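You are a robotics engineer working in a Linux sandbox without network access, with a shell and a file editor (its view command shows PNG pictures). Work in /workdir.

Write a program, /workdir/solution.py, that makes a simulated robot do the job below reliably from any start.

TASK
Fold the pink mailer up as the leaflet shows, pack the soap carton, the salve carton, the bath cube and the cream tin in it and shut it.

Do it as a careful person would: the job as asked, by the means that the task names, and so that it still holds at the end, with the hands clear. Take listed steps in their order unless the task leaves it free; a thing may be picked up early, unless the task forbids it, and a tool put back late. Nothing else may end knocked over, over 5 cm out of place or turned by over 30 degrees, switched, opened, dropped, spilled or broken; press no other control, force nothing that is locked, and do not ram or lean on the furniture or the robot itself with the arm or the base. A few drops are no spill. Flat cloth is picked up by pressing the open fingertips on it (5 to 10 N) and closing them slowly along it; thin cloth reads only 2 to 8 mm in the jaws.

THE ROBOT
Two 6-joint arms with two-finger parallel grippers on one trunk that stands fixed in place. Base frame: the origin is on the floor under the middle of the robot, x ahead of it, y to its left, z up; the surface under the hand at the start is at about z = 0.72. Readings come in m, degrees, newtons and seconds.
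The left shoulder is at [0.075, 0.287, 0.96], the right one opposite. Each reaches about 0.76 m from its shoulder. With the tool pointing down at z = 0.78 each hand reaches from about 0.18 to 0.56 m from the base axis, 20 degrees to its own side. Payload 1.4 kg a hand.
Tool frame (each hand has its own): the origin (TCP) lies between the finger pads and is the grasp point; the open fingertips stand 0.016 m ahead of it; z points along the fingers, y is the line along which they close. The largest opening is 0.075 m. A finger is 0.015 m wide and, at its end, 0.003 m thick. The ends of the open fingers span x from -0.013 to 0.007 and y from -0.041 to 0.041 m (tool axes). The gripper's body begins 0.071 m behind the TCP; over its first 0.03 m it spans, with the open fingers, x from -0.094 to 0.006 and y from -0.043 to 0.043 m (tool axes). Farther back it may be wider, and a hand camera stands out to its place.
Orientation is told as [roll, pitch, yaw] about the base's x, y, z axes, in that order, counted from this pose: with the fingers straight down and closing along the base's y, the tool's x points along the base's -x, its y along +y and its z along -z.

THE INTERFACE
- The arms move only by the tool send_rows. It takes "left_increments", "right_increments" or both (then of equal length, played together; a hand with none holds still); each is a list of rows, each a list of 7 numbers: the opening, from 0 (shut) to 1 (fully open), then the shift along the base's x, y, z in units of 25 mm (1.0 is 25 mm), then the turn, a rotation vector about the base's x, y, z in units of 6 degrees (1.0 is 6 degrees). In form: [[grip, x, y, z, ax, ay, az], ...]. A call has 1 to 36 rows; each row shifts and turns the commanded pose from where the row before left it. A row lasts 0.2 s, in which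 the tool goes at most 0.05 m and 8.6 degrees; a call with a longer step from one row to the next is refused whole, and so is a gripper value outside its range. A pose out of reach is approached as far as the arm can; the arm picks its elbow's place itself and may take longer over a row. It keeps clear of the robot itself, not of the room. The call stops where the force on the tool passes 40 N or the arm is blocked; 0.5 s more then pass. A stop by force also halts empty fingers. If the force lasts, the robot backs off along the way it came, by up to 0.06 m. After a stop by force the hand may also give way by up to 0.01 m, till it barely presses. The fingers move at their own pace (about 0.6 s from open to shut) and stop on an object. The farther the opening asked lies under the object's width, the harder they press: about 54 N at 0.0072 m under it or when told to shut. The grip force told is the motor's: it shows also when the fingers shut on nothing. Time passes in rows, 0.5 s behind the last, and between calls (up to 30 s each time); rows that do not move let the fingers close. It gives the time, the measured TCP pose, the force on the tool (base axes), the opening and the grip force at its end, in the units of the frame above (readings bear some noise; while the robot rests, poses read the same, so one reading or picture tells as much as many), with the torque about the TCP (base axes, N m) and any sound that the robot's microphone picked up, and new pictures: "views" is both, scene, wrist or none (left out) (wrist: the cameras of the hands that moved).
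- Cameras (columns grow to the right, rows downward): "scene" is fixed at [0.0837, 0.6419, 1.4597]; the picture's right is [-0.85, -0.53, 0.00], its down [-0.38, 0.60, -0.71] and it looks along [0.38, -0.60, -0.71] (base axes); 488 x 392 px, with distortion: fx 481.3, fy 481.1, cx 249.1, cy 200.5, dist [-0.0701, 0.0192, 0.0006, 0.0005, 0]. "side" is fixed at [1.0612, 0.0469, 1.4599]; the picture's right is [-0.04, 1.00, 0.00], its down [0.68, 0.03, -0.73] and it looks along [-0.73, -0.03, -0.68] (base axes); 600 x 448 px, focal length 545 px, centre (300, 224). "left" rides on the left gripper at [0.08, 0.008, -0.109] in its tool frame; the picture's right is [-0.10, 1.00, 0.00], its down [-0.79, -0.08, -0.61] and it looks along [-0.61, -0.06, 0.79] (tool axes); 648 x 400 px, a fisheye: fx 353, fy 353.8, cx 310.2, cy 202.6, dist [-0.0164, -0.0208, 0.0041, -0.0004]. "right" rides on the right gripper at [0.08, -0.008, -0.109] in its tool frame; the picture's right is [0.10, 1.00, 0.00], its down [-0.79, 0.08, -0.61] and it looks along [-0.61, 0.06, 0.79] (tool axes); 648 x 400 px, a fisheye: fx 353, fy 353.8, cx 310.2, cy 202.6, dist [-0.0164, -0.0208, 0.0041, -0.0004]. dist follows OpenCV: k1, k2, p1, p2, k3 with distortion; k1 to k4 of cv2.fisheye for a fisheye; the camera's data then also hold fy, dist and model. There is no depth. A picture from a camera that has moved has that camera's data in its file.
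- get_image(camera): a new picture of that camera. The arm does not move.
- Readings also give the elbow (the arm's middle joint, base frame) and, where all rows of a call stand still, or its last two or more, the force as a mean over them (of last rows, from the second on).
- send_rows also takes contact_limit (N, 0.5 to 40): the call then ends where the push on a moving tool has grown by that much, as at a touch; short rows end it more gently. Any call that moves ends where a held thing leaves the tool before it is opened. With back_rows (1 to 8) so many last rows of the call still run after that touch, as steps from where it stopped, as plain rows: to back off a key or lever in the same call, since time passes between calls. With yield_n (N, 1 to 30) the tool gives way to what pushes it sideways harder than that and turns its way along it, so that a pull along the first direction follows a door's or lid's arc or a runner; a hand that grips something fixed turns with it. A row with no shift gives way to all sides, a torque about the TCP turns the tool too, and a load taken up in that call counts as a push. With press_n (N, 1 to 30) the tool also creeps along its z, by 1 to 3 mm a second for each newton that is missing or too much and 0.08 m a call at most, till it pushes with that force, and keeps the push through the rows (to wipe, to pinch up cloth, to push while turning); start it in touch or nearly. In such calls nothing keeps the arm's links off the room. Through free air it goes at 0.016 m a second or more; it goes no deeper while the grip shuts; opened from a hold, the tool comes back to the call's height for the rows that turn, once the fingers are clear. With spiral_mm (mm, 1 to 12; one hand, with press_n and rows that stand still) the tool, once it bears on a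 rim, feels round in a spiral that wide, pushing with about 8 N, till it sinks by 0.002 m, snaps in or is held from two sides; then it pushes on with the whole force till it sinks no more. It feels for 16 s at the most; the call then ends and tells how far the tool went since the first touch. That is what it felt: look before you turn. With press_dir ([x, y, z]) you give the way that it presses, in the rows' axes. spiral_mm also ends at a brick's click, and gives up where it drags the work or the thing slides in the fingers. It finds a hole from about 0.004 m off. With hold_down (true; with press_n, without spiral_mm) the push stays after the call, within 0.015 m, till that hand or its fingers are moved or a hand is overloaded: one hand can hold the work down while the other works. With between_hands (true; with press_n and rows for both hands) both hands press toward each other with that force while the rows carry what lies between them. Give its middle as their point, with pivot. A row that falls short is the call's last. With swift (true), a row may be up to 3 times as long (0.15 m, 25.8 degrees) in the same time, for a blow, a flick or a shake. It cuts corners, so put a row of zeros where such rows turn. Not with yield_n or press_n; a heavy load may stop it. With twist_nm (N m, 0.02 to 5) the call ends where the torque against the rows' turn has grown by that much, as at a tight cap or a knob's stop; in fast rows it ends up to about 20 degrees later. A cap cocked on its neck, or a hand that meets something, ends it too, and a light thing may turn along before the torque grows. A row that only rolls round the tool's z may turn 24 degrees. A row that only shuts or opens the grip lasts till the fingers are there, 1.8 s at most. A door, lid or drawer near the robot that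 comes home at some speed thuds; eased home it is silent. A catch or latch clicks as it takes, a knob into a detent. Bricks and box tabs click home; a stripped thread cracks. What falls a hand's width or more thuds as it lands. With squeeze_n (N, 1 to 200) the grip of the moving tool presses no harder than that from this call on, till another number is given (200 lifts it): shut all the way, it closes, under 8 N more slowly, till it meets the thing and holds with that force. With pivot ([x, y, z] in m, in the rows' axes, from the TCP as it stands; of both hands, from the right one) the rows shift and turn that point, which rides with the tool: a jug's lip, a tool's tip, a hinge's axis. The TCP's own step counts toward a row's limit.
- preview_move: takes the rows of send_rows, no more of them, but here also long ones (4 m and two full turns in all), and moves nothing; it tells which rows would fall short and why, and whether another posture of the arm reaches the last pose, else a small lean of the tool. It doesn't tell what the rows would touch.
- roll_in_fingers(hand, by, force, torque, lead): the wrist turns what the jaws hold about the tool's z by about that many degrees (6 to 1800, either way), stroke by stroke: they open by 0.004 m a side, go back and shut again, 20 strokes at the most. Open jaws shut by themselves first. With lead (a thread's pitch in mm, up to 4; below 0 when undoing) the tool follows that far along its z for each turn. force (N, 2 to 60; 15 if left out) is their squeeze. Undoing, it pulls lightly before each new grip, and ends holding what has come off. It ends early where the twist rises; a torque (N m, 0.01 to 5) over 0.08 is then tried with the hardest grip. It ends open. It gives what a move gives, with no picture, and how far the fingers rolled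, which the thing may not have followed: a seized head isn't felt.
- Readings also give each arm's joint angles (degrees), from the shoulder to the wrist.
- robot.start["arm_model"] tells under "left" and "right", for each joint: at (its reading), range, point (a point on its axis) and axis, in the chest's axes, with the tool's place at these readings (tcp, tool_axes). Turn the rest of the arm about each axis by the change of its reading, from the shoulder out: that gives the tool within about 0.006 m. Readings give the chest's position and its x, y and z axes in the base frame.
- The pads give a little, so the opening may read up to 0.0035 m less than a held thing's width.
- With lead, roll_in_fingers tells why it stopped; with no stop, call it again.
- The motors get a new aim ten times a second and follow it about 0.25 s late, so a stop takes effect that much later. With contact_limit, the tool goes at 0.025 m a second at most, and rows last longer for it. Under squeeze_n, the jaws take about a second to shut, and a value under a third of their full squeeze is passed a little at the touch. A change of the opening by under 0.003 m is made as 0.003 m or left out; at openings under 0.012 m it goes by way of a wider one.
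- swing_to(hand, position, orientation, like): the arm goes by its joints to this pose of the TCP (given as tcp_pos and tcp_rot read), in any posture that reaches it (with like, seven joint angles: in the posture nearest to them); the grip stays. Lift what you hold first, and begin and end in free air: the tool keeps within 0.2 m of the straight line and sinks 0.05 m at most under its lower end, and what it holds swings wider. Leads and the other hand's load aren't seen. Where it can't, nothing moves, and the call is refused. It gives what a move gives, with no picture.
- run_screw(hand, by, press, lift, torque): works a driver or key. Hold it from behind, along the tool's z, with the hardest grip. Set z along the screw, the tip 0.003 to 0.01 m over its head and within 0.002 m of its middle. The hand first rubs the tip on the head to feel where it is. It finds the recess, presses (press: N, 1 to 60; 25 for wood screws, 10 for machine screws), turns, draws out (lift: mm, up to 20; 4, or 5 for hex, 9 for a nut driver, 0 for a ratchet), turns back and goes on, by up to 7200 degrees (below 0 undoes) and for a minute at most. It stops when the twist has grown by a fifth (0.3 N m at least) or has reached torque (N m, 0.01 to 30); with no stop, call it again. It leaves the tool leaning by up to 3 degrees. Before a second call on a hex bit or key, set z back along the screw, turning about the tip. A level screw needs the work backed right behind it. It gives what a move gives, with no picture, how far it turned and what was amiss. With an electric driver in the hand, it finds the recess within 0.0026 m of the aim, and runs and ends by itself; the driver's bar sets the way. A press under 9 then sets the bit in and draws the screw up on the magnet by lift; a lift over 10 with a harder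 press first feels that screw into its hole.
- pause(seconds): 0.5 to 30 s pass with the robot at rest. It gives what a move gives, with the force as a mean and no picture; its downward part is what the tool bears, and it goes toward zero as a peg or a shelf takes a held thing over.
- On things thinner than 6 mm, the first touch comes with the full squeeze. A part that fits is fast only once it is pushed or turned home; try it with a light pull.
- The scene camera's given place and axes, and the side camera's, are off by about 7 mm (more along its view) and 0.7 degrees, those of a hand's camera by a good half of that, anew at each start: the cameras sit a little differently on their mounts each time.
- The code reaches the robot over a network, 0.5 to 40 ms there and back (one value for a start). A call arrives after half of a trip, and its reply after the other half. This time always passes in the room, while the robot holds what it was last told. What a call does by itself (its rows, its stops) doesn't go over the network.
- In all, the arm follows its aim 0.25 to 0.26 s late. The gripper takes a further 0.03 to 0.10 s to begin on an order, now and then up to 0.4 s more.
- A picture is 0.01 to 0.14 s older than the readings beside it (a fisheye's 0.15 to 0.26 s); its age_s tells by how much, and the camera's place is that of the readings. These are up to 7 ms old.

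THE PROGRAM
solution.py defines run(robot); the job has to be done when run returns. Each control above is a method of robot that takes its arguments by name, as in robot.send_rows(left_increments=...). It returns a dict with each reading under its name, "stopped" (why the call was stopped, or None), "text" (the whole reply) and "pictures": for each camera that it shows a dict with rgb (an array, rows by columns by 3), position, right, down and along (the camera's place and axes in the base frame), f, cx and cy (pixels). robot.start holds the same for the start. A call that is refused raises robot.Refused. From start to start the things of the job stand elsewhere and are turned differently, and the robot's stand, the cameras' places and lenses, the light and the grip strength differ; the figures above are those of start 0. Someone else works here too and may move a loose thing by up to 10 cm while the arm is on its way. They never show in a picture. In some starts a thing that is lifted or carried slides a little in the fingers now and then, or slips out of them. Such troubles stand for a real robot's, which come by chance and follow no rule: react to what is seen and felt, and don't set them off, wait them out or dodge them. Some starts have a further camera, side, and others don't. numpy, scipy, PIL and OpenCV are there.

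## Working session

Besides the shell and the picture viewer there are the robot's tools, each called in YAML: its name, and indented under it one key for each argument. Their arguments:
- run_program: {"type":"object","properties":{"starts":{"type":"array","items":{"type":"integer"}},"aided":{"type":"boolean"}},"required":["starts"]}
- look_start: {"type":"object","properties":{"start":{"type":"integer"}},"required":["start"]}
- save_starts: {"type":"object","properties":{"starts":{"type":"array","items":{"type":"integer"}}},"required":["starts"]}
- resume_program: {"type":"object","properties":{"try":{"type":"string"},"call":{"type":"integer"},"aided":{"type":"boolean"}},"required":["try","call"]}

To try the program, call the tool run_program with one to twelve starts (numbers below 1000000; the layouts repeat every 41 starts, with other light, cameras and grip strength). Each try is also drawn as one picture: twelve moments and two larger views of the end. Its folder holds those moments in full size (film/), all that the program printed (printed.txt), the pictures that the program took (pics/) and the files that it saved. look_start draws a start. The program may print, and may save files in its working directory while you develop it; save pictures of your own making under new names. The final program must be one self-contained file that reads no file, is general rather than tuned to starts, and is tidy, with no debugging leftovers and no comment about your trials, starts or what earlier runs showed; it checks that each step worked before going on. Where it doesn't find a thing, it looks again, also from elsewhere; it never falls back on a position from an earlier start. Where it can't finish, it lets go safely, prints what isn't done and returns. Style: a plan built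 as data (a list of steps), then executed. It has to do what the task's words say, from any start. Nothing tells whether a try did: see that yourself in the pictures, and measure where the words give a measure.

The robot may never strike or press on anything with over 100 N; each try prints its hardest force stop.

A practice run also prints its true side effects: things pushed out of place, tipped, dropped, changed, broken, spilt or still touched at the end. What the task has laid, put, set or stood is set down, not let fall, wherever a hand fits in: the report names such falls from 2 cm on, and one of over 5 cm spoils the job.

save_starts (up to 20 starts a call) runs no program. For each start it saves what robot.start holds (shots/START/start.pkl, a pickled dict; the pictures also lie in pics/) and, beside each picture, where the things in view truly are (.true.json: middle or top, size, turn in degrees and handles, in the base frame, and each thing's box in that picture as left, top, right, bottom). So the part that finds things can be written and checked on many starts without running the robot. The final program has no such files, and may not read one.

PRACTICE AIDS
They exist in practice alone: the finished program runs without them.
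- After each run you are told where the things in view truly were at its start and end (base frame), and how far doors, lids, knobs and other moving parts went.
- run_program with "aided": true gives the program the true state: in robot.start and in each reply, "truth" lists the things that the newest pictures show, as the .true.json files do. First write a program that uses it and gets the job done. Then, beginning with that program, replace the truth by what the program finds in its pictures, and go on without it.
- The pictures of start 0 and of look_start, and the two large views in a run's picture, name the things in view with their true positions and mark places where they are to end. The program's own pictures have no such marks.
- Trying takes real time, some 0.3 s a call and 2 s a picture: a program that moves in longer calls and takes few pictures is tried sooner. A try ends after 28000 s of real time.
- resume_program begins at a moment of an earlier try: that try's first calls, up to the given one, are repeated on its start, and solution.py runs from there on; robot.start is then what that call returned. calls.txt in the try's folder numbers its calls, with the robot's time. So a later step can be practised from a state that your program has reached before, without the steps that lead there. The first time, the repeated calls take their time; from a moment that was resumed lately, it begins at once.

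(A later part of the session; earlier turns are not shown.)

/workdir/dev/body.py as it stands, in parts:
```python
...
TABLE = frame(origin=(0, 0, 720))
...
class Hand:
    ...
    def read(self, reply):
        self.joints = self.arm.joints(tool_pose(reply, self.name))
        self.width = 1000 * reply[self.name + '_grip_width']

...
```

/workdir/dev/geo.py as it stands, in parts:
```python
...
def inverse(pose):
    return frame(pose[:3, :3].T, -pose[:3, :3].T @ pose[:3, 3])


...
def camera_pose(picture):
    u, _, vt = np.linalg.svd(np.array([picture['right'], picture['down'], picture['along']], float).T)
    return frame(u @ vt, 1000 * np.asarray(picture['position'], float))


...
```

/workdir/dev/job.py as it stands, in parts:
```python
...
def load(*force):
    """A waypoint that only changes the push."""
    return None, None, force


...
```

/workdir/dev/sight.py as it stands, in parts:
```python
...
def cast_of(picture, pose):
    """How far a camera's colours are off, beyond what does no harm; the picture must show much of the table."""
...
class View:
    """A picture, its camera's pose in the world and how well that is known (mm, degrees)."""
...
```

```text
truly, parts that move: pink mailer right front ear turns from 90 (shut) to 0 (open) degrees: -0 at the start, -34.6 to 161.8 on the way, 89.5 at the end; pink mailer front wall turns from 90 (shut) to 0 (open) degrees: 0 at the start, 0 to 145.7 on the way, 89.3 at the end; pink mailer right outer wall turns from 90 (shut) to 0 (open) degrees: -0 at the start, -0 to 90.4 on the way, 89.5 at the end; pink mailer left wall top turns from 90 (shut) to 0 (open) degrees: 0 at the start, -0.5 to 99.2 on the way, 93.4 at the end; pink mailer left outer wall turns from 90 (shut) to 0 (open) degrees: -0 at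 the start, -0.1 to 90.4 on the way, 89.5 at the end; pink mailer right wall top turns from 90 (shut) to 0 (open) degrees: 0 at the start, -0.5 to 94.4 on the way, 92.8 at the end; pink mailer left inner wall turns from 90 (shut) to 0 (open) degrees: 0 at the start, 0 to 109.4 on the way, 85.9 at the end; pink mailer left front ear turns from 90 (shut) to 0 (open) degrees: -0 at the start, -8.6 to 162.3 on the way, 89.5 at the end
fold the right side wall: the tabs do not click
fold the right side wall: the tabs do not click
shut the lid: the lid is at 81 degrees

start 44: the program ran to its end; ended at 619 s after 345 calls; force stops 0; side effects: none; picture: runs/136_start44/film.png
truly, at the start (base frame, m): pink mailer middle [0.449, 0.122, 0.721], turned -95.0 degrees; soap carton middle [0.391, 0.396, 0.73], turned -108.0 degrees; pink mailer inside top [0.453, 0.121, 0.723], turned -95.0 degrees; salve carton middle [0.347, -0.232, 0.73], turned -91.0 degrees; bath cube middle [0.456, 0.406, 0.731], turned -93.0 degrees; cream tin middle [0.476, -0.248, 0.729], turned -112.0 degrees; pink mailer left front ear middle [0.379, 0.248, 0.721], turned to -0.0 degrees (shut 90.0, open 0.0); pink mailer left inner wall middle [0.467, 0.313, 0.721], turned to 0.0 degrees (shut 90.0, open 0.0); pink mailer left wall top middle [0.464, 0.281, 0.721], turned to 0.0 degrees (shut 90.0, open 0.0); pink mailer left outer wall middle [0.461, 0.249, 0.721], turned to -0.0 degrees (shut 90.0, open 0.0); pink mailer front wall middle [0.367, 0.13, 0.721], turned to 0.0 degrees (shut 90.0, open 0.0); pink mailer left back ear middle [0.541, 0.232, 0.721], turned to 0.0 degrees (shut 90.0, open 0.0); pink mailer right front ear middle [0.356, 0.011, 0.721],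 turned to -0.0 degrees (shut 90.0, open 0.0); pink mailer right inner wall middle [0.431, -0.069, 0.721], turned to 0.0 degrees (shut 90.0, open 0.0); pink mailer right wall top middle [0.434, -0.037, 0.721], turned to 0.0 degrees (shut 90.0, open 0.0); pink mailer right outer wall middle [0.437, -0.005, 0.721], turned to -0.0 degrees (shut 90.0, open 0.0)
truly, at the end (base frame, m): pink mailer middle [0.449, 0.122, 0.721], turned -95.0 degrees; soap carton middle [0.391, 0.396, 0.73], turned -108.0 degrees; pink mailer inside top [0.453, 0.121, 0.723], turned -95.0 degrees; salve carton middle [0.347, -0.232, 0.73], turned -91.0 degrees; bath cube middle [0.456, 0.406, 0.731], turned -93.0 degrees; cream tin middle [0.476, -0.248, 0.729], turned -112.0 degrees; pink mailer right inner wall middle [0.431, -0.069, 0.721], turned to 0.0 degrees (shut 90.0, open 0.0); pink mailer right wall top middle [0.434, -0.037, 0.721], turned to 0.0 degrees (shut 90.0, open 0.0); pink mailer right back ear middle [0.519, -0.004, 0.721], turned to 0.0 degrees (shut 90.0, open 0.0); pink mailer right outer wall middle [0.437, -0.005, 0.721], turned to -0.0 degrees (shut 90.0, open 0.0); pink mailer right lid wing middle [0.603, -0.002, 0.721], turned to 0.0 degrees (shut 90.0, open 0.0); pink mailer left front ear middle [0.379, 0.248, 0.721], turned to -0.0 degrees (shut 90.0, open 0.0); pink mailer right front ear middle [0.356, 0.011, 0.721], turned to -0.0 degrees (shut 90.0, open 0.0); pink mailer left inner wall middle [0.467, 0.313, 0.721], turned to 0.0 degrees (shut 90.0, open 0.0); pink mailer left wall top middle [0.464, 0.281, 0.721], turned to 0.0 degrees (shut 90.0, open 0.0); pink mailer left outer wall middle [0.461, 0.249, 0.721], turned to -0.0 degrees (shut 90.0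, open 0.0)
truly, parts that move: pink mailer left front ear turns from 90 (shut) to 0 (open) degrees: -0 at the start, -0 to -0 on the way, -0 at the end; pink mailer left inner wall turns from 90 (shut) to 0 (open) degrees: 0 at the start, 0 to 0 on the way, 0 at the end; pink mailer left wall top turns from 90 (shut) to 0 (open) degrees: 0 at the start, 0 to 0 on the way, 0 at the end; pink mailer left outer wall turns from 90 (shut) to 0 (open) degrees: -0 at the start, -0 to -0 on the way, -0 at the end; pink mailer front wall turns from 90 (shut) to 0 (open) degrees: 0 at the start, 0 to 0 on the way, 0 at the end; pink mailer left back ear turns from 90 (shut) to 0 (open) degrees: 0 at the start, 0 to 0 on the way, 0 at the end; pink mailer right front ear turns from 90 (shut) to 0 (open) degrees: -0 at the start, -0 to -0 on the way, -0 at the end; pink mailer right inner wall turns from 90 (shut) to 0 (open) degrees: 0 at the start, 0 to 0 on the way, 0 at the end
look round: the blank is not seen well
look round: the blank is not seen well
look round: the blank is not seen well
look round: the blank is not seen well
Stopped: could not find the mailer and the goods. Not done: anything.

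start 46: the program ran to its end; ended at 1198 s after 651 calls; force stops 0; side effects: none; picture: runs/136_start46/film.png
truly, at the start (base frame, m): pink mailer middle [0.445, 0.012, 0.721], turned -55.0 degrees; soap carton middle [0.414, 0.303, 0.73], turned -86.0 degrees; pink mailer inside top [0.448, 0.014, 0.723], turned -55.0 degrees; salve carton middle [0.397, -0.268, 0.73], turned -78.0 degrees; bath cube middle [0.497, 0.337, 0.731], turned -71.0 degrees; cream tin middle [0.521, -0.277, 0.729], turned -77.0 degrees; pink mailer left inner wall middle [0.334, 0.168, 0.721], turned to 0.0 degrees (shut 90.0, open 0.0); pink mailer left wall top middle [0.352, 0.142, 0.721], turned to 0.0 degrees (shut 90.0, open 0.0); pink mailer front wall middle [0.377, -0.036, 0.721], turned to 0.0 degrees (shut 90.0, open 0.0); pink mailer left outer wall middle [0.371, 0.116, 0.721], turned to -0.0 degrees (shut 90.0, open 0.0); pink mailer left front ear middle [0.31, 0.061, 0.721], turned to -0.0 degrees (shut 90.0, open 0.0); pink mailer right front ear middle [0.447, -0.132, 0.721], turned to -0.0 degrees (shut 90.0, open 0.0); pink mailer left back ear middle [0.443, 0.156, 0.721], turned to 0.0 degrees (shut 90.0, open 0.0); pink mailer right outer wall middle [0.519, -0.092, 0.721], turned to -0.0 degrees (shut 90.0, open 0.0); pink mailer right wall top middle [0.538, -0.119, 0.721], turned to 0.0 degrees (shut 90.0, open 0.0); pink mailer left lid wing middle [0.517, 0.195, 0.721], turned to 0.0 degrees (shut 90.0, open 0.0)
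truly, at the end (base frame, m): pink mailer right wall top middle [0.427, -0.137, 0.779], turned to 92.4 degrees (shut 90.0, open 0.0); pink mailer left wall top middle [0.427, 0.053, 0.779], turned to 93.9 degrees (shut 90.0, open 0.0); pink mailer right outer wall middle [0.427, -0.141, 0.751], turned to 89.5 degrees (shut 90.0, open 0.0); pink mailer left outer wall middle [0.427, 0.057, 0.751], turned to 89.6 degrees (shut 90.0, open 0.0); pink mailer right inner wall middle [0.427, -0.133, 0.751], turned to 86.9 degrees (shut 90.0, open 0.0); pink mailer right lid wing middle [0.428, -0.124, 0.756], turned to 103.2 degrees (shut 90.0, open 0.0); pink mailer left inner wall middle [0.427, 0.05, 0.751], turned to 85.7 degrees (shut 90.0, open 0.0); pink mailer left lid wing middle [0.427, 0.04, 0.757], turned to 103.2 degrees (shut 90.0, open 0.0); pink mailer lid middle [0.427, -0.042, 0.777], turned to 91.2 degrees (shut 90.0, open 0.0); pink mailer front wall middle [0.372, -0.042, 0.75], turned to 89.1 degrees (shut 90.0, open 0.0); pink mailer back wall middle [0.48, -0.042, 0.751], turned to 91.3 degrees (shut 90.0, open 0.0)
truly, parts that move: pink mailer left inner wall turns from 90 (shut) to 0 (open) degrees: 0 at the start, 0 to 110 on the way, 85.7 at the end; pink mailer left wall top turns from 90 (shut) to 0 (open) degrees: 0 at the start, -0.4 to 107.9 on the way, 93.9 at the end; pink mailer front wall turns from 90 (shut) to 0 (open) degrees: 0 at the start, 0 to 147.8 on the way, 89.1 at the end; pink mailer left outer wall turns from 90 (shut) to 0 (open) degrees: -0 at the start, -0.1 to 90.4 on the way, 89.6 at the end; pink mailer left front ear turns from 90 (shut) to 0 (open) degrees: -0 at the start, -12.1 to 160.9 on the way, 89.5 at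 the end; pink mailer right front ear turns from 90 (shut) to 0 (open) degrees: -0 at the start, -34 to 163.2 on the way, 89.5 at the end; pink mailer left back ear turns from 90 (shut) to 0 (open) degrees: 0 at the start, -29.2 to 157.3 on the way, 89.5 at the end; pink mailer right outer wall turns from 90 (shut) to 0 (open) degrees: -0 at the start, -0 to 90.5 on the way, 89.5 at the end
fold the right side wall: the tabs do not click

start 47: the program ran to its end; ended at 1085 s after 561 calls; force stops 0; side effects: none; picture: runs/136_start47/film.png
truly, at the start (base frame, m): pink mailer middle [0.365, 0.001, 0.721], turned -103.0 degrees; soap carton middle [0.292, 0.287, 0.73], turned -97.0 degrees; pink mailer inside top [0.369, 0.0, 0.723], turned -103.0 degrees; salve carton middle [0.301, -0.329, 0.73], turned -85.0 degrees; bath cube middle [0.417, 0.288, 0.731], turned -98.0 degrees; cream tin middle [0.39, -0.329, 0.729], turned -105.0 degrees; pink mailer left front ear middle [0.313, 0.135, 0.721], turned to -0.0 degrees (shut 90.0, open 0.0); pink mailer right wall top middle [0.329, -0.154, 0.721], turned to 0.0 degrees (shut 90.0, open 0.0); pink mailer right outer wall middle [0.336, -0.123, 0.721], turned to -0.0 degrees (shut 90.0, open 0.0); pink mailer right inner wall middle [0.322, -0.185, 0.721], turned to 0.0 degrees (shut 90.0, open 0.0); pink mailer right back ear middle [0.418, -0.133, 0.721], turned to 0.0 degrees (shut 90.0, open 0.0); pink mailer left outer wall middle [0.394, 0.126, 0.721], turned to -0.0 degrees (shut 90.0, open 0.0); pink mailer front wall middle [0.285, 0.02, 0.721], turned to 0.0 degrees (shut 90.0, open 0.0); pink mailer left wall top middle [0.402, 0.157, 0.721], turned to 0.0 degrees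 (shut 90.0, open 0.0); pink mailer right front ear middle [0.259, -0.096, 0.721], turned to -0.0 degrees (shut 90.0, open 0.0); pink mailer left inner wall middle [0.409, 0.188, 0.721], turned to 0.0 degrees (shut 90.0, open 0.0)
truly, at the end (base frame, m): pink mailer left wall top middle [0.413, 0.074, 0.779], turned to 93.8 degrees (shut 90.0, open 0.0); pink mailer right wall top middle [0.399, -0.116, 0.779], turned to 92.6 degrees (shut 90.0, open 0.0); pink mailer left outer wall middle [0.413, 0.077, 0.751], turned to 89.5 degrees (shut 90.0, open 0.0); pink mailer right outer wall middle [0.399, -0.119, 0.751], turned to 89.5 degrees (shut 90.0, open 0.0); pink mailer left inner wall middle [0.413, 0.07, 0.751], turned to 85.5 degrees (shut 90.0, open 0.0); pink mailer left lid wing middle [0.413, 0.061, 0.757], turned to 103.2 degrees (shut 90.0, open 0.0); pink mailer right inner wall middle [0.4, -0.112, 0.751], turned to 86.7 degrees (shut 90.0, open 0.0); pink mailer right lid wing middle [0.401, -0.103, 0.756], turned to 103.2 degrees (shut 90.0, open 0.0); pink mailer lid middle [0.407, -0.021, 0.777], turned to 91.3 degrees (shut 90.0, open 0.0); pink mailer front wall middle [0.352, -0.017, 0.75], turned to 89.2 degrees (shut 90.0, open 0.0); pink mailer back wall middle [0.459, -0.025, 0.751], turned to 91.2 degrees (shut 90.0, open 0.0); mailer leaflet middle [0.77, -0.03, 0.853], turned -90.0 degrees
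truly, parts that move: pink mailer left front ear turns from 90 (shut) to 0 (open) degrees: -0 at the start, -12.6 to 161.2 on the way, 89.5 at the end; pink mailer right wall top turns from 90 (shut) to 0 (open) degrees: 0 at the start, -0.6 to 103.5 on the way, 92.6 at the end; pink mailer right outer wall turns from 90 (shut) to 0 (open) degrees: -0 at the start, -0.1 to 90.4 on the way, 89.5 at the end; pink mailer right inner wall turns from 90 (shut) to 0 (open) degrees: 0 at the start, 0 to 111.7 on the way, 86.7 at the end; pink mailer right back ear turns from 90 (shut) to 0 (open) degrees: 0 at the start, -28.9 to 157.4 on the way, 89.5 at the end; pink mailer left outer wall turns from 90 (shut) to 0 (open) degrees: -0 at the start, -0.2 to 90.4 on the way, 89.5 at the end; pink mailer front wall turns from 90 (shut) to 0 (open) degrees: 0 at the start, 0 to 148.3 on the way, 89.2 at the end; pink mailer left wall top turns from 90 (shut) to 0 (open) degrees: 0 at the start, -0.4 to 99.1 on the way, 93.8 at the end

start 49: the program ran to its end; ended at 1146 s after 599 calls; force stops 0; side effects: none; picture: runs/136_start49/film.png
truly, at the start (base frame, m): pink mailer middle [0.404, -0.017, 0.721], turned -58.0 degrees; soap carton middle [0.334, 0.333, 0.73], turned -88.0 degrees; pink mailer inside top [0.407, -0.015, 0.723], turned -58.0 degrees; salve carton middle [0.365, -0.279, 0.73], turned -74.0 degrees; bath cube middle [0.453, 0.346, 0.731], turned -101.0 degrees; cream tin middle [0.484, -0.315, 0.729], turned -108.0 degrees; pink mailer front wall middle [0.333, -0.061, 0.721], turned to 0.0 degrees (shut 90.0, open 0.0); pink mailer right front ear middle [0.396, -0.161, 0.721], turned to -0.0 degrees (shut 90.0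, open 0.0); pink mailer left front ear middle [0.272, 0.041, 0.721], turned to -0.0 degrees (shut 90.0, open 0.0); pink mailer right outer wall middle [0.471, -0.126, 0.721], turned to -0.0 degrees (shut 90.0, open 0.0); pink mailer right wall top middle [0.488, -0.153, 0.721], turned to 0.0 degrees (shut 90.0, open 0.0); pink mailer left outer wall middle [0.337, 0.091, 0.721], turned to -0.0 degrees (shut 90.0, open 0.0); pink mailer left inner wall middle [0.303, 0.146, 0.721], turned to 0.0 degrees (shut 90.0, open 0.0); pink mailer left wall top middle [0.32, 0.119, 0.721], turned to 0.0 degrees (shut 90.0, open 0.0); pink mailer right inner wall middle [0.504, -0.18, 0.721], turned to 0.0 degrees (shut 90.0, open 0.0); pink mailer back wall middle [0.475, 0.026, 0.721], turned to -0.0 degrees (shut 90.0, open 0.0)
truly, at the end (base frame, m): pink mailer middle [0.401, -0.041, 0.721], turned -94.0 degrees; pink mailer left wall top middle [0.408, 0.054, 0.779], turned to 93.9 degrees (shut 90.0, open 0.0); pink mailer right wall top middle [0.394, -0.136, 0.779], turned to 93.5 degrees (shut 90.0, open 0.0); pink mailer left outer wall middle [0.408, 0.057, 0.751], turned to 89.5 degrees (shut 90.0, open 0.0); pink mailer right outer wall middle [0.394, -0.14, 0.751], turned to 89.5 degrees (shut 90.0, open 0.0); pink mailer left inner wall middle [0.408, 0.05, 0.751], turned to 85.4 degrees (shut 90.0, open 0.0); pink mailer right inner wall middle [0.395, -0.132, 0.751], turned to 85.8 degrees (shut 90.0, open 0.0); pink mailer left lid wing middle [0.408, 0.041, 0.757], turned to 103.3 degrees (shut 90.0, open 0.0); pink mailer right lid wing middle [0.396, -0.123, 0.757], turned to 103.3 degrees (shut 90.0, open 0.0); pink mailer lid middle [0.401, -0.041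, 0.777], turned to 91.2 degrees (shut 90.0, open 0.0); pink mailer back wall middle [0.454, -0.045, 0.751], turned to 91.3 degrees (shut 90.0, open 0.0); pink mailer front wall middle [0.347, -0.037, 0.75], turned to 89.1 degrees (shut 90.0, open 0.0)
truly, parts that move: pink mailer front wall turns from 90 (shut) to 0 (open) degrees: 0 at the start, 0 to 144.8 on the way, 89.1 at the end; pink mailer right front ear turns from 90 (shut) to 0 (open) degrees: -0 at the start, -7.1 to 162 on the way, 89.5 at the end; pink mailer left front ear turns from 90 (shut) to 0 (open) degrees: -0 at the start, -38.3 to 158.6 on the way, 89.5 at the end; pink mailer right outer wall turns from 90 (shut) to 0 (open) degrees: -0 at the start, -0 to 90.4 on the way, 89.5 at the end; pink mailer right wall top turns from 90 (shut) to 0 (open) degrees: 0 at the start, -0.5 to 107 on the way, 93.5 at the end; pink mailer left outer wall turns from 90 (shut) to 0 (open) degrees: -0 at the start, -0.1 to 90.4 on the way, 89.5 at the end; pink mailer left inner wall turns from 90 (shut) to 0 (open) degrees: 0 at the start, 0 to 110.7 on the way, 85.4 at the end; pink mailer left wall top turns from 90 (shut) to 0 (open) degrees: 0 at the start, -0.7 to 106.5 on the way, 93.9 at the end

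start 51: the program ran to its end; ended at 1106 s after 586 calls; force stops 0; side effects: none; picture: runs/136_start51/film.png
truly, at the start (base frame, m): pink mailer middle [0.376, 0.042, 0.721], turned -102.0 degrees; soap carton middle [0.31, 0.365, 0.73], turned -88.0 degrees; pink mailer inside top [0.38, 0.041, 0.723], turned -102.0 degrees; salve carton middle [0.317, -0.282, 0.73], turned -102.0 degrees; bath cube middle [0.395, 0.403, 0.731], turned -96.0 degrees; cream tin middle [0.404, -0.231, 0.729], turned -82.0 degrees; pink mailer right wall top middle [0.344, -0.114, 0.721], turned to 0.0 degrees (shut 90.0, open 0.0); pink mailer right outer wall middle [0.35, -0.083, 0.721], turned to -0.0 degrees (shut 90.0, open 0.0); pink mailer right inner wall middle [0.337, -0.145, 0.721], turned to 0.0 degrees (shut 90.0, open 0.0); pink mailer right front ear middle [0.272, -0.058, 0.721], turned to -0.0 degrees (shut 90.0, open 0.0); pink mailer left front ear middle [0.32, 0.175, 0.721], turned to -0.0 degrees (shut 90.0, open 0.0); pink mailer right back ear middle [0.432, -0.09, 0.721], turned to 0.0 degrees (shut 90.0, open 0.0); pink mailer left outer wall middle [0.401, 0.167, 0.721], turned to -0.0 degrees (shut 90.0, open 0.0); pink mailer front wall middle [0.295, 0.059, 0.721], turned to 0.0 degrees (shut 90.0, open 0.0); pink mailer left wall top middle [0.408, 0.199, 0.721], turned to 0.0 degrees (shut 90.0, open 0.0); pink mailer left inner wall middle [0.414, 0.23, 0.721], turned to 0.0 degrees (shut 90.0, open 0.0)
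truly, at the end (base frame, m): pink mailer left wall top middle [0.4, 0.088, 0.779], turned to 93.7 degrees (shut 90.0, open 0.0); pink mailer right wall top middle [0.392, -0.102, 0.779], turned to 93.2 degrees (shut 90.0, open 0.0); pink mailer left outer wall middle [0.4, 0.092, 0.751], turned to 89.5 degrees (shut 90.0, open 0.0); pink mailer left inner wall middle [0.4, 0.084, 0.751], turned to 85.6 degrees (shut 90.0, open 0.0); pink mailer left lid wing middle [0.4, 0.075, 0.757], turned to 103.2 degrees (shut 90.0, open 0.0); pink mailer right outer wall middle [0.392, -0.105, 0.751], turned to 89.5 degrees (shut 90.0, open 0.0); pink mailer right inner wall middle [0.393, -0.098, 0.751], turned to 86.1 degrees (shut 90.0, open 0.0); pink mailer right lid wing middle [0.394, -0.089, 0.756], turned to 103.2 degrees (shut 90.0, open 0.0); pink mailer lid middle [0.396, -0.007, 0.777], turned to 91.2 degrees (shut 90.0, open 0.0); pink mailer front wall middle [0.342, -0.005, 0.75], turned to 89.1 degrees (shut 90.0, open 0.0); mailer leaflet middle [0.77, 0.07, 0.853], turned -90.0 degrees
truly, parts that move: pink mailer right wall top turns from 90 (shut) to 0 (open) degrees: 0 at the start, -0.6 to 98.9 on the way, 93.2 at the end; pink mailer right outer wall turns from 90 (shut) to 0 (open) degrees: -0 at the start, -0.2 to 90.4 on the way, 89.5 at the end; pink mailer right inner wall turns from 90 (shut) to 0 (open) degrees: 0 at the start, 0 to 104.6 on the way, 86.1 at the end; pink mailer right front ear turns from 90 (shut) to 0 (open) degrees: -0 at the start, -12.5 to 162.7 on the way, 89.5 at the end; pink mailer left front ear turns from 90 (shut) to 0 (open) degrees: -0 at the start, -36 to 159.1 on the way, 89.5 at the end; pink mailer right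 back ear turns from 90 (shut) to 0 (open) degrees: 0 at the start, -1.2 to 153.6 on the way, 89.5 at the end; pink mailer left outer wall turns from 90 (shut) to 0 (open) degrees: -0 at the start, -0.1 to 90.4 on the way, 89.5 at the end; pink mailer front wall turns from 90 (shut) to 0 (open) degrees: 0 at the start, 0 to 148.5 on the way, 89.1 at the end

start 52: the program ran to its end; ended at 1126 s after 609 calls; force stops 0; side effects: none; picture: runs/136_start52/film.png
truly, at the start (base frame, m): pink mailer middle [0.382, -0.051, 0.721], turned -71.0 degrees; soap carton middle [0.296, 0.251, 0.73], turned -67.0 degrees; pink mailer inside top [0.386, -0.05, 0.723], turned -71.0 degrees; salve carton middle [0.306, -0.38, 0.73], turned -92.0 degrees; bath cube middle [0.407, 0.289, 0.731], turned -86.0 degrees; cream tin middle [0.417, -0.34, 0.729], turned -71.0 degrees; pink mailer right front ear middle [0.345, -0.19, 0.721], turned to -0.0 degrees (shut 90.0, open 0.0); pink mailer front wall middle [0.304, -0.079, 0.721], turned to 0.0 degrees (shut 90.0, open 0.0); pink mailer left front ear middle [0.266, 0.033, 0.721], turned to -0.0 degrees (shut 90.0, open 0.0); pink mailer left wall top middle [0.329, 0.1, 0.721], turned to 0.0 degrees (shut 90.0, open 0.0); pink mailer left outer wall middle [0.34, 0.069, 0.721], turned to -0.0 degrees (shut 90.0, open 0.0); pink mailer left inner wall middle [0.319, 0.129, 0.721], turned to 0.0 degrees (shut 90.0, open 0.0); pink mailer right outer wall middle [0.425, -0.172, 0.721], turned to -0.0 degrees (shut 90.0, open 0.0); pink mailer right wall top middle [0.435, -0.202, 0.721], turned to 0.0 degrees (shut 90.0, open 0.0); pink mailer right inner wall middle [0.446, -0.232, 0.721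], turned to 0.0 degrees (shut 90.0, open 0.0); pink mailer left back ear middle [0.42, 0.088, 0.721], turned to 0.0 degrees (shut 90.0, open 0.0)
truly, at the end (base frame, m): pink mailer right wall top middle [0.401, -0.131, 0.779], turned to 93.1 degrees (shut 90.0, open 0.0); pink mailer left wall top middle [0.412, 0.059, 0.779], turned to 93.4 degrees (shut 90.0, open 0.0); pink mailer right outer wall middle [0.4, -0.135, 0.751], turned to 89.5 degrees (shut 90.0, open 0.0); pink mailer left outer wall middle [0.412, 0.062, 0.751], turned to 89.5 degrees (shut 90.0, open 0.0); pink mailer right inner wall middle [0.401, -0.128, 0.751], turned to 86.2 degrees (shut 90.0, open 0.0); pink mailer right lid wing middle [0.402, -0.118, 0.757], turned to 103.2 degrees (shut 90.0, open 0.0); pink mailer left inner wall middle [0.412, 0.055, 0.751], turned to 85.9 degrees (shut 90.0, open 0.0); pink mailer left lid wing middle [0.412, 0.046, 0.757], turned to 103.2 degrees (shut 90.0, open 0.0); pink mailer lid middle [0.407, -0.036, 0.777], turned to 91.3 degrees (shut 90.0, open 0.0); pink mailer front wall middle [0.352, -0.033, 0.75], turned to 89.2 degrees (shut 90.0, open 0.0); pink mailer back wall middle [0.46, -0.039, 0.751], turned to 91.2 degrees (shut 90.0, open 0.0)
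truly, parts that move: pink mailer right front ear turns from 90 (shut) to 0 (open) degrees: -0 at the start, -35.3 to 158.4 on the way, 89.5 at the end; pink mailer front wall turns from 90 (shut) to 0 (open) degrees: 0 at the start, 0 to 146.4 on the way, 89.2 at the end; pink mailer left front ear turns from 90 (shut) to 0 (open) degrees: -0 at the start, -9.6 to 159.8 on the way, 89.5 at the end; pink mailer left wall top turns from 90 (shut) to 0 (open) degrees: 0 at the start, -0.4 to 99.2 on the way, 93.4 at the end; pink mailer left outer wall turns from 90 (shut) to 0 (open) degrees: -0 at the start, -0.1 to 90.4 on the way, 89.5 at the end; pink mailer left inner wall turns from 90 (shut) to 0 (open) degrees: 0 at the start, 0 to 107.3 on the way, 85.9 at the end; pink mailer right outer wall turns from 90 (shut) to 0 (open) degrees: -0 at the start, -0 to 90.4 on the way, 89.5 at the end; pink mailer right wall top turns from 90 (shut) to 0 (open) degrees: 0 at the start, -0.5 to 103.4 on the way, 93.1 at the end

start 54: the program ran to its end; ended at 1229 s after 667 calls; force stops 0; side effects: none; picture: runs/136_start54/film.png
truly, at the start (base frame, m): pink mailer middle [0.468, 0.018, 0.721], turned -120.0 degrees; soap carton middle [0.482, 0.367, 0.73], turned -86.0 degrees; pink mailer inside top [0.471, 0.016, 0.723], turned -120.0 degrees; salve carton middle [0.476, -0.241, 0.73], turned -54.0 degrees; bath cube middle [0.547, 0.392, 0.731], turned -83.0 degrees; cream tin middle [0.554, -0.264, 0.729], turned -85.0 degrees; pink mailer right front ear middle [0.337, -0.043, 0.721], turned to -0.0 degrees (shut 90.0, open 0.0); pink mailer right wall top middle [0.387, -0.12, 0.721], turned to 0.0 degrees (shut 90.0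, open 0.0); pink mailer right outer wall middle [0.403, -0.092, 0.721], turned to -0.0 degrees (shut 90.0, open 0.0); pink mailer right inner wall middle [0.371, -0.147, 0.721], turned to 0.0 degrees (shut 90.0, open 0.0); pink mailer front wall middle [0.397, 0.06, 0.721], turned to 0.0 degrees (shut 90.0, open 0.0); pink mailer right back ear middle [0.478, -0.125, 0.721], turned to 0.0 degrees (shut 90.0, open 0.0); pink mailer back wall middle [0.54, -0.024, 0.721], turned to -0.0 degrees (shut 90.0, open 0.0); pink mailer right lid wing middle [0.555, -0.159, 0.721], turned to 0.0 degrees (shut 90.0, open 0.0); pink mailer left front ear middle [0.458, 0.162, 0.721], turned to -0.0 degrees (shut 90.0, open 0.0); pink mailer lid middle [0.61, -0.065, 0.721], turned to -0.0 degrees (shut 90.0, open 0.0)
truly, at the end (base frame, m): pink mailer left wall top middle [0.429, 0.044, 0.779], turned to 93.8 degrees (shut 90.0, open 0.0); pink mailer right wall top middle [0.421, -0.146, 0.779], turned to 93.4 degrees (shut 90.0, open 0.0); pink mailer left outer wall middle [0.429, 0.048, 0.751], turned to 89.5 degrees (shut 90.0, open 0.0); pink mailer right outer wall middle [0.42, -0.149, 0.751], turned to 89.5 degrees (shut 90.0, open 0.0); pink mailer left inner wall middle [0.429, 0.04, 0.751], turned to 85.5 degrees (shut 90.0, open 0.0); pink mailer right inner wall middle [0.421, -0.142, 0.751], turned to 85.9 degrees (shut 90.0, open 0.0); pink mailer left lid wing middle [0.429, 0.031, 0.757], turned to 103.3 degrees (shut 90.0, open 0.0); pink mailer right lid wing middle [0.422, -0.133, 0.757], turned to 103.2 degrees (shut 90.0, open 0.0); pink mailer lid middle [0.425, -0.051, 0.777], turned to 91.5 degrees (shut 90.0, open 0.0); pink mailer back wall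 middle [0.478, -0.053, 0.751], turned to 91.0 degrees (shut 90.0, open 0.0); pink mailer front wall middle [0.371, -0.048, 0.75], turned to 89.3 degrees (shut 90.0, open 0.0)
truly, parts that move: pink mailer right front ear turns from 90 (shut) to 0 (open) degrees: -0 at the start, -38 to 160.4 on the way, 89.5 at the end; pink mailer right wall top turns from 90 (shut) to 0 (open) degrees: 0 at the start, -0.4 to 106 on the way, 93.4 at the end; pink mailer right outer wall turns from 90 (shut) to 0 (open) degrees: -0 at the start, -0 to 90.4 on the way, 89.5 at the end; pink mailer right inner wall turns from 90 (shut) to 0 (open) degrees: 0 at the start, 0 to 110.2 on the way, 85.9 at the end; pink mailer front wall turns from 90 (shut) to 0 (open) degrees: 0 at the start, 0 to 144.3 on the way, 89.3 at the end; pink mailer right back ear turns from 90 (shut) to 0 (open) degrees: 0 at the start, -1.2 to 156.3 on the way, 89.5 at the end; pink mailer back wall turns from 90 (shut) to 0 (open) degrees: -0 at the start, -0 to 137.8 on the way, 91 at the end; pink mailer right lid wing turns from 90 (shut) to 0 (open) degrees: 0 at the start, -3 to 172 on the way, 103.2 at the end

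start 55: the program ran to its end; ended at 1125 s after 587 calls; force stops 0; side effects: none; picture: runs/136_start55/film.png
truly, at the start (base frame, m): pink mailer middle [0.309, 0.187, 0.721], turned -117.0 degrees; soap carton middle [0.329, 0.464, 0.73], turned -97.0 degrees; pink mailer inside top [0.312, 0.185, 0.723], turned -117.0 degrees; salve carton middle [0.314, -0.183, 0.73], turned -59.0 degrees; bath cube middle [0.411, 0.458, 0.731], turned -108.0 degrees; cream tin middle [0.39, -0.192, 0.729], turned -78.0 degrees; pink mailer right inner wall middle [0.223, 0.016, 0.721], turned to 0.0 degrees (shut 90.0, open 0.0); pink mailer right wall top middle [0.237, 0.044, 0.721], turned to 0.0 degrees (shut 90.0, open 0.0); pink mailer right back ear middle [0.329, 0.045, 0.721], turned to 0.0 degrees (shut 90.0, open 0.0); pink mailer right outer wall middle [0.252, 0.073, 0.721], turned to -0.0 degrees (shut 90.0, open 0.0); pink mailer right lid wing middle [0.408, 0.016, 0.721], turned to 0.0 degrees (shut 90.0, open 0.0); pink mailer right front ear middle [0.183, 0.118, 0.721], turned to -0.0 degrees (shut 90.0, open 0.0); pink mailer left front ear middle [0.289, 0.33, 0.721], turned to -0.0 degrees (shut 90.0, open 0.0); pink mailer back wall middle [0.383, 0.15, 0.721], turned to -0.0 degrees (shut 90.0, open 0.0); pink mailer left wall top middle [0.38, 0.33, 0.721], turned to 0.0 degrees (shut 90.0, open 0.0); pink mailer left outer wall middle [0.366, 0.301, 0.721], turned to -0.0 degrees (shut 90.0, open 0.0)
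truly, at the end (base frame, m): pink mailer right wall top middle [0.408, -0.116, 0.779], turned to 92.8 degrees (shut 90.0, open 0.0); pink mailer left wall top middle [0.415, 0.075, 0.779], turned to 93.6 degrees (shut 90.0, open 0.0); pink mailer right outer wall middle [0.408, -0.119, 0.751], turned to 89.5 degrees (shut 90.0, open 0.0); pink mailer left outer wall middle [0.415, 0.078, 0.751], turned to 89.5 degrees (shut 90.0, open 0.0); pink mailer right inner wall middle [0.408, -0.112, 0.751], turned to 86.5 degrees (shut 90.0, open 0.0); pink mailer right lid wing middle [0.409, -0.103, 0.756], turned to 103.2 degrees (shut 90.0, open 0.0); pink mailer left inner wall middle [0.415, 0.071, 0.751], turned to 85.7 degrees (shut 90.0, open 0.0); pink mailer left lid wing middle [0.415, 0.062, 0.757], turned to 103.3 degrees (shut 90.0, open 0.0); pink mailer lid middle [0.412, -0.02, 0.777], turned to 91.3 degrees (shut 90.0, open 0.0); pink mailer back wall middle [0.465, -0.023, 0.751], turned to 91.3 degrees (shut 90.0, open 0.0); pink mailer front wall middle [0.357, -0.018, 0.75], turned to 89.1 degrees (shut 90.0, open 0.0); mailer leaflet middle [0.77, 0.12, 0.853], turned -90.0 degrees
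truly, parts that move: pink mailer right inner wall turns from 90 (shut) to 0 (open) degrees: 0 at the start, 0 to 111.4 on the way, 86.5 at the end; pink mailer right wall top turns from 90 (shut) to 0 (open) degrees: 0 at the start, -0.5 to 99.1 on the way, 92.8 at the end; pink mailer right back ear turns from 90 (shut) to 0 (open) degrees: 0 at the start, -29.3 to 156.2 on the way, 89.5 at the end; pink mailer right outer wall turns from 90 (shut) to 0 (open) degrees: -0 at the start, -0.3 to 90.4 on the way, 89.5 at the end; pink mailer right lid wing turns from 90 (shut) to 0 (open) degrees: 0 at the start, 0 to 172 on the way, 103.2 at the end; pink mailer right front ear turns from 90 (shut) to 0 (open) degrees: -0 at the start, -10.3 to 160 on the way, 89.5 at the end; pink mailer left front ear turns from 90 (shut) to 0 (open) degrees: -0 at the start, -35.4 to 160.6 on the way, 89.5 at the end; pink mailer back wall turns from 90 (shut) to 0 (open) degrees: -0 at the start, -0 to 138 on the way, 91.3 at the end

start 56: the program ran to its end; ended at 1156 s after 635 calls; force stops 0; side effects: none; picture: runs/136_start56/film.png
truly, at the start (base frame, m): pink mailer middle [0.461, -0.124, 0.721], turned -56.0 degrees; soap carton middle [0.408, 0.273, 0.73], turned -72.0 degrees; pink mailer inside top [0.465, -0.121, 0.723], turned -56.0 degrees; salve carton middle [0.402, -0.324, 0.73], turned -110.0 degrees; bath cube middle [0.502, 0.289, 0.731], turned -88.0 degrees; cream tin middle [0.529, -0.369, 0.729], turned -100.0 degrees; pink mailer left inner wall middle [0.355, 0.035, 0.721], turned to 0.0 degrees (shut 90.0, open 0.0); pink mailer left wall top middle [0.372, 0.009, 0.721], turned to 0.0 degrees (shut 90.0, open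 0.0); pink mailer left outer wall middle [0.39, -0.018, 0.721], turned to -0.0 degrees (shut 90.0, open 0.0); pink mailer front wall middle [0.393, -0.17, 0.721], turned to 0.0 degrees (shut 90.0, open 0.0); pink mailer left front ear middle [0.327, -0.071, 0.721], turned to -0.0 degrees (shut 90.0, open 0.0); pink mailer left back ear middle [0.463, 0.02, 0.721], turned to 0.0 degrees (shut 90.0, open 0.0); pink mailer left lid wing middle [0.538, 0.058, 0.721], turned to 0.0 degrees (shut 90.0, open 0.0); pink mailer right front ear middle [0.459, -0.268, 0.721], turned to -0.0 degrees (shut 90.0, open 0.0); pink mailer back wall middle [0.53, -0.077, 0.721], turned to -0.0 degrees (shut 90.0, open 0.0); pink mailer right outer wall middle [0.532, -0.23, 0.721], turned to -0.0 degrees (shut 90.0, open 0.0)
truly, at the end (base frame, m): pink mailer left wall top middle [0.418, 0.062, 0.779], turned to 93.7 degrees (shut 90.0, open 0.0); pink mailer left outer wall middle [0.418, 0.065, 0.751], turned to 89.5 degrees (shut 90.0, open 0.0); pink mailer left inner wall middle [0.418, 0.058, 0.751], turned to 85.6 degrees (shut 90.0, open 0.0); pink mailer left lid wing middle [0.418, 0.049, 0.757], turned to 103.2 degrees (shut 90.0, open 0.0); pink mailer right wall top middle [0.407, -0.128, 0.779], turned to 92.8 degrees (shut 90.0, open 0.0); pink mailer right outer wall middle [0.407, -0.131, 0.751], turned to 89.5 degrees (shut 90.0, open 0.0); pink mailer right inner wall middle [0.407, -0.124, 0.751], turned to 86.5 degrees (shut 90.0, open 0.0); pink mailer lid middle [0.413, -0.033, 0.777], turned to 91.4 degrees (shut 90.0, open 0.0); pink mailer back wall middle [0.466, -0.036, 0.751], turned to 91.1 degrees (shut 90.0, open 0.0); pink mailer front wall middle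 [0.358, -0.03, 0.75], turned to 89.3 degrees (shut 90.0, open 0.0)
truly, parts that move: pink mailer left inner wall turns from 90 (shut) to 0 (open) degrees: 0 at the start, 0 to 107.3 on the way, 85.6 at the end; pink mailer left wall top turns from 90 (shut) to 0 (open) degrees: 0 at the start, -0.3 to 99.1 on the way, 93.7 at the end; pink mailer left outer wall turns from 90 (shut) to 0 (open) degrees: -0 at the start, -0.1 to 90.4 on the way, 89.5 at the end; pink mailer front wall turns from 90 (shut) to 0 (open) degrees: 0 at the start, 0 to 146.4 on the way, 89.3 at the end; pink mailer left front ear turns from 90 (shut) to 0 (open) degrees: -0 at the start, -9.6 to 156.3 on the way, 89.5 at the end; pink mailer left back ear turns from 90 (shut) to 0 (open) degrees: 0 at the start, -28.5 to 155.2 on the way, 89.5 at the end; pink mailer left lid wing turns from 90 (shut) to 0 (open) degrees: 0 at the start, -1.1 to 172 on the way, 103.2 at the end; pink mailer right front ear turns from 90 (shut) to 0 (open) degrees: -0 at the start, -35 to 159.1 on the way, 89.5 at the end
shut the lid: the wing is not folded
```

```bash
cd /workdir/runs; ls -d 136_*; ls 136_start44/pics | head -30; ls 136_start44/pics | wc -l; cmp /workdir/solution.py /workdir/dev/sol_v3.py && echo same; cat /tmp/sheet.py
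```

```text
136_start42
136_start44
136_start46
136_start47
136_start49
136_start51
136_start52
136_start54
136_start55
136_start56
136_start82
136_start91
000_left.json
000_left.png
000_right.json
000_right.png
000_scene.json
000_scene.png
000_side.json
000_side.png
001_left.json
001_left.png
002_right.json
002_right.png
003_scene.json
003_scene.png
004_side.json
004_side.png
008_left.json
008_left.png
011_left.json
011_left.png
014_left.json
014_left.png
016_left.json
016_left.png
019_left.json
019_left.png
021_left.json
021_left.png
024_left.json
024_left.png
376
same
import glob,cv2,numpy as np,sys,os
def sheet(F,cols=5,size=(260,160)):
    ims=[]
    for f in F:
        im=cv2.resize(cv2.imread(f),size);cv2.putText(im,os.path.basename(f),(2,12),0,0.45,(0,255,255),1);ims.append(im)
    while len(ims)%cols: ims.append(ims[0]*0)
    cv2.imwrite('/tmp/m.png',np.vstack([np.hstack(ims[i:i+cols]) for i in range(0,len(ims),cols)]))
if __name__=='__main__':
    cam,a,b=sys.argv[1],int(sys.argv[2]),int(sys.argv[3])
    sheet([f for f in sorted(glob.glob(f'*{cam}.png')) if a<=int(f[:3])<=b][:30])
```

View /workdir/runs/136_start44/film.png

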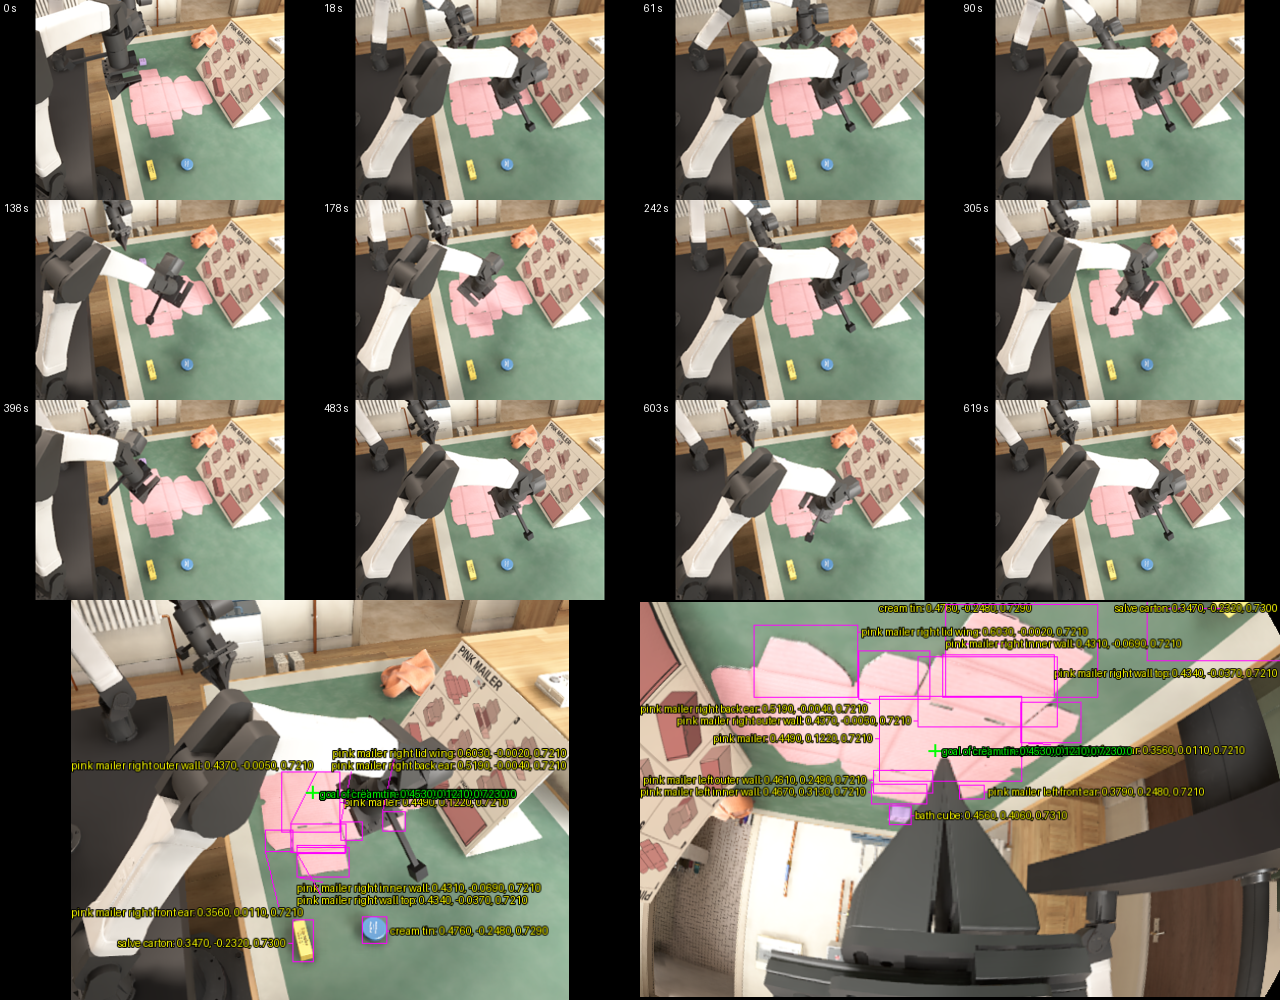

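```bash
cd /workdir/dev; cat calib.py; cat > /tmp/t.py <<'EOF'
from plan import *
import glob,json,os
from PIL import Image
def pic(f):
    d=json.load(open(f[:-4]+'.json')); d['rgb']=np.array(Image.open(f).convert('RGB')); return d
D='/workdir/runs/136_start44/pics/'
print(open(D+'008_left.json').read()[:700])
ims=[]
for cam in ('left','right','scene','side'):
    p0=pic(D+f'000_{cam}.png')
    try: cast=cast_of(p0,inverse(TABLE)@camera_pose(p0))
    except Exception as e: print(e); continue
    print(cam,cast)
    F=sorted(glob.glob(D+f'*_{cam}.png'))
    for f in (F[0],F[3],F[min(6,len(F)-1)]):
        p=pic(f); v=View(p,inverse(TABLE)@camera_pose(p),(1,1),cast=cast)
        im=p['rgb'].copy(); m=v.masks['mailer']; im2=im.copy(); im2[m]=(255,0,0)
        ims.append(np.vstack([cv2.resize(im,(324,200)),cv2.resize(im2,(324,200))]))
cv2.imwrite('/tmp/m.png',np.vstack([np.hstack(ims[:6]),np.hstack(ims[6:])])[...,::-1])
EOF
python3 - < /tmp/t.py
```

```text
from sight import *
from body import *
from scipy.optimize import least_squares

# ---------------------------------------------------------------- calibration

ERROR_DOUBTS = np.repeat([3.0, 3.0, 3.0, 0.5, 6.0, 1.5], 3)
POSTURE_DOUBTS = np.repeat([0.9, 0.25], 3)
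WIDE = (40, 30, 20, 12, 8, 5, 4, 3)


def locate_camera(view, blank):
    """The camera's pose as the flat blank tells it, and the covariance of that; None if the blank does not fit."""
    _, (correction,), normal = fit(blank, [view], np.full(3 + len(BLANK.creases), 1e-3), WIDE)
    found = view.corrected(correction)
    right, wrong = found.agreement(blank)
    if right < 15000 or wrong > 0.05 * right or len(found.match_edges(blank, 3)[0]) < 70:
        return None
    return found.pose, np.linalg.inv(normal[-6:, -6:])


def calibrate(hands, sightings):
    """Sets the hands' errors from (hand or None, joints or given pose, located pose, covariance) of each picture.

    Gives the motion that brings the blank and the located cameras to their true places, and the typical miss.
    """
    weights = [np.linalg.cholesky(np.linalg.inv(covariance + np.diag(POSTURE_DOUBTS ** 2 * (1 if hand else 25)))).T
               for hand, _, _, covariance in sightings]

    def misses(numbers):
        for hand, errors in zip(hands, numbers[3:].reshape(2, -1)):
            hand.set_errors(errors)
        motion, found = on_table(*numbers[:3]), []
        for (hand, reading, located, _), weight in zip(sightings, weights):
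            told, seen = hand.pose_at(reading) @ hand.camera if hand else reading, motion @ located
            found.append(weight @ np.r_[(told - seen)[:3, 3], turn_of(told[:3, :3] @ seen[:3, :3].T)])
        found = np.array(found)
        return np.r_[(found / (1 + (found ** 2).sum(1, keepdims=True) / 30) ** 0.25).ravel(),
                     numbers[3:] / np.tile(ERROR_DOUBTS, 2)]

    numbers = least_squares(misses, np.r_[0, 0, 0, hands[0].errors, hands[1].errors], max_nfev=12, x_scale=1.0).x
    return on_table(*numbers[:3]), np.median(np.abs(misses(numbers)[:6 * len(sightings)]))
{"position": [0.3776, 0.1705, 0.8587], "right": [0.2836, 0.959, -0.0049], "down": [0.3858, -0.1094, 0.9161], "along": [0.8779, -0.2617, -0.401], "f": 353.0, "cx": 310.2, "cy": 202.6, "fy": 353.8, "dist": [-0.0164, -0.0208, 0.0041, -0.0004], "model": "fisheye", "age_s": 0.172}
left [0.         0.00205997]
right [0.         0.03126911]
scene [0. 0.]
side [-0.02407461  0.        ]
```

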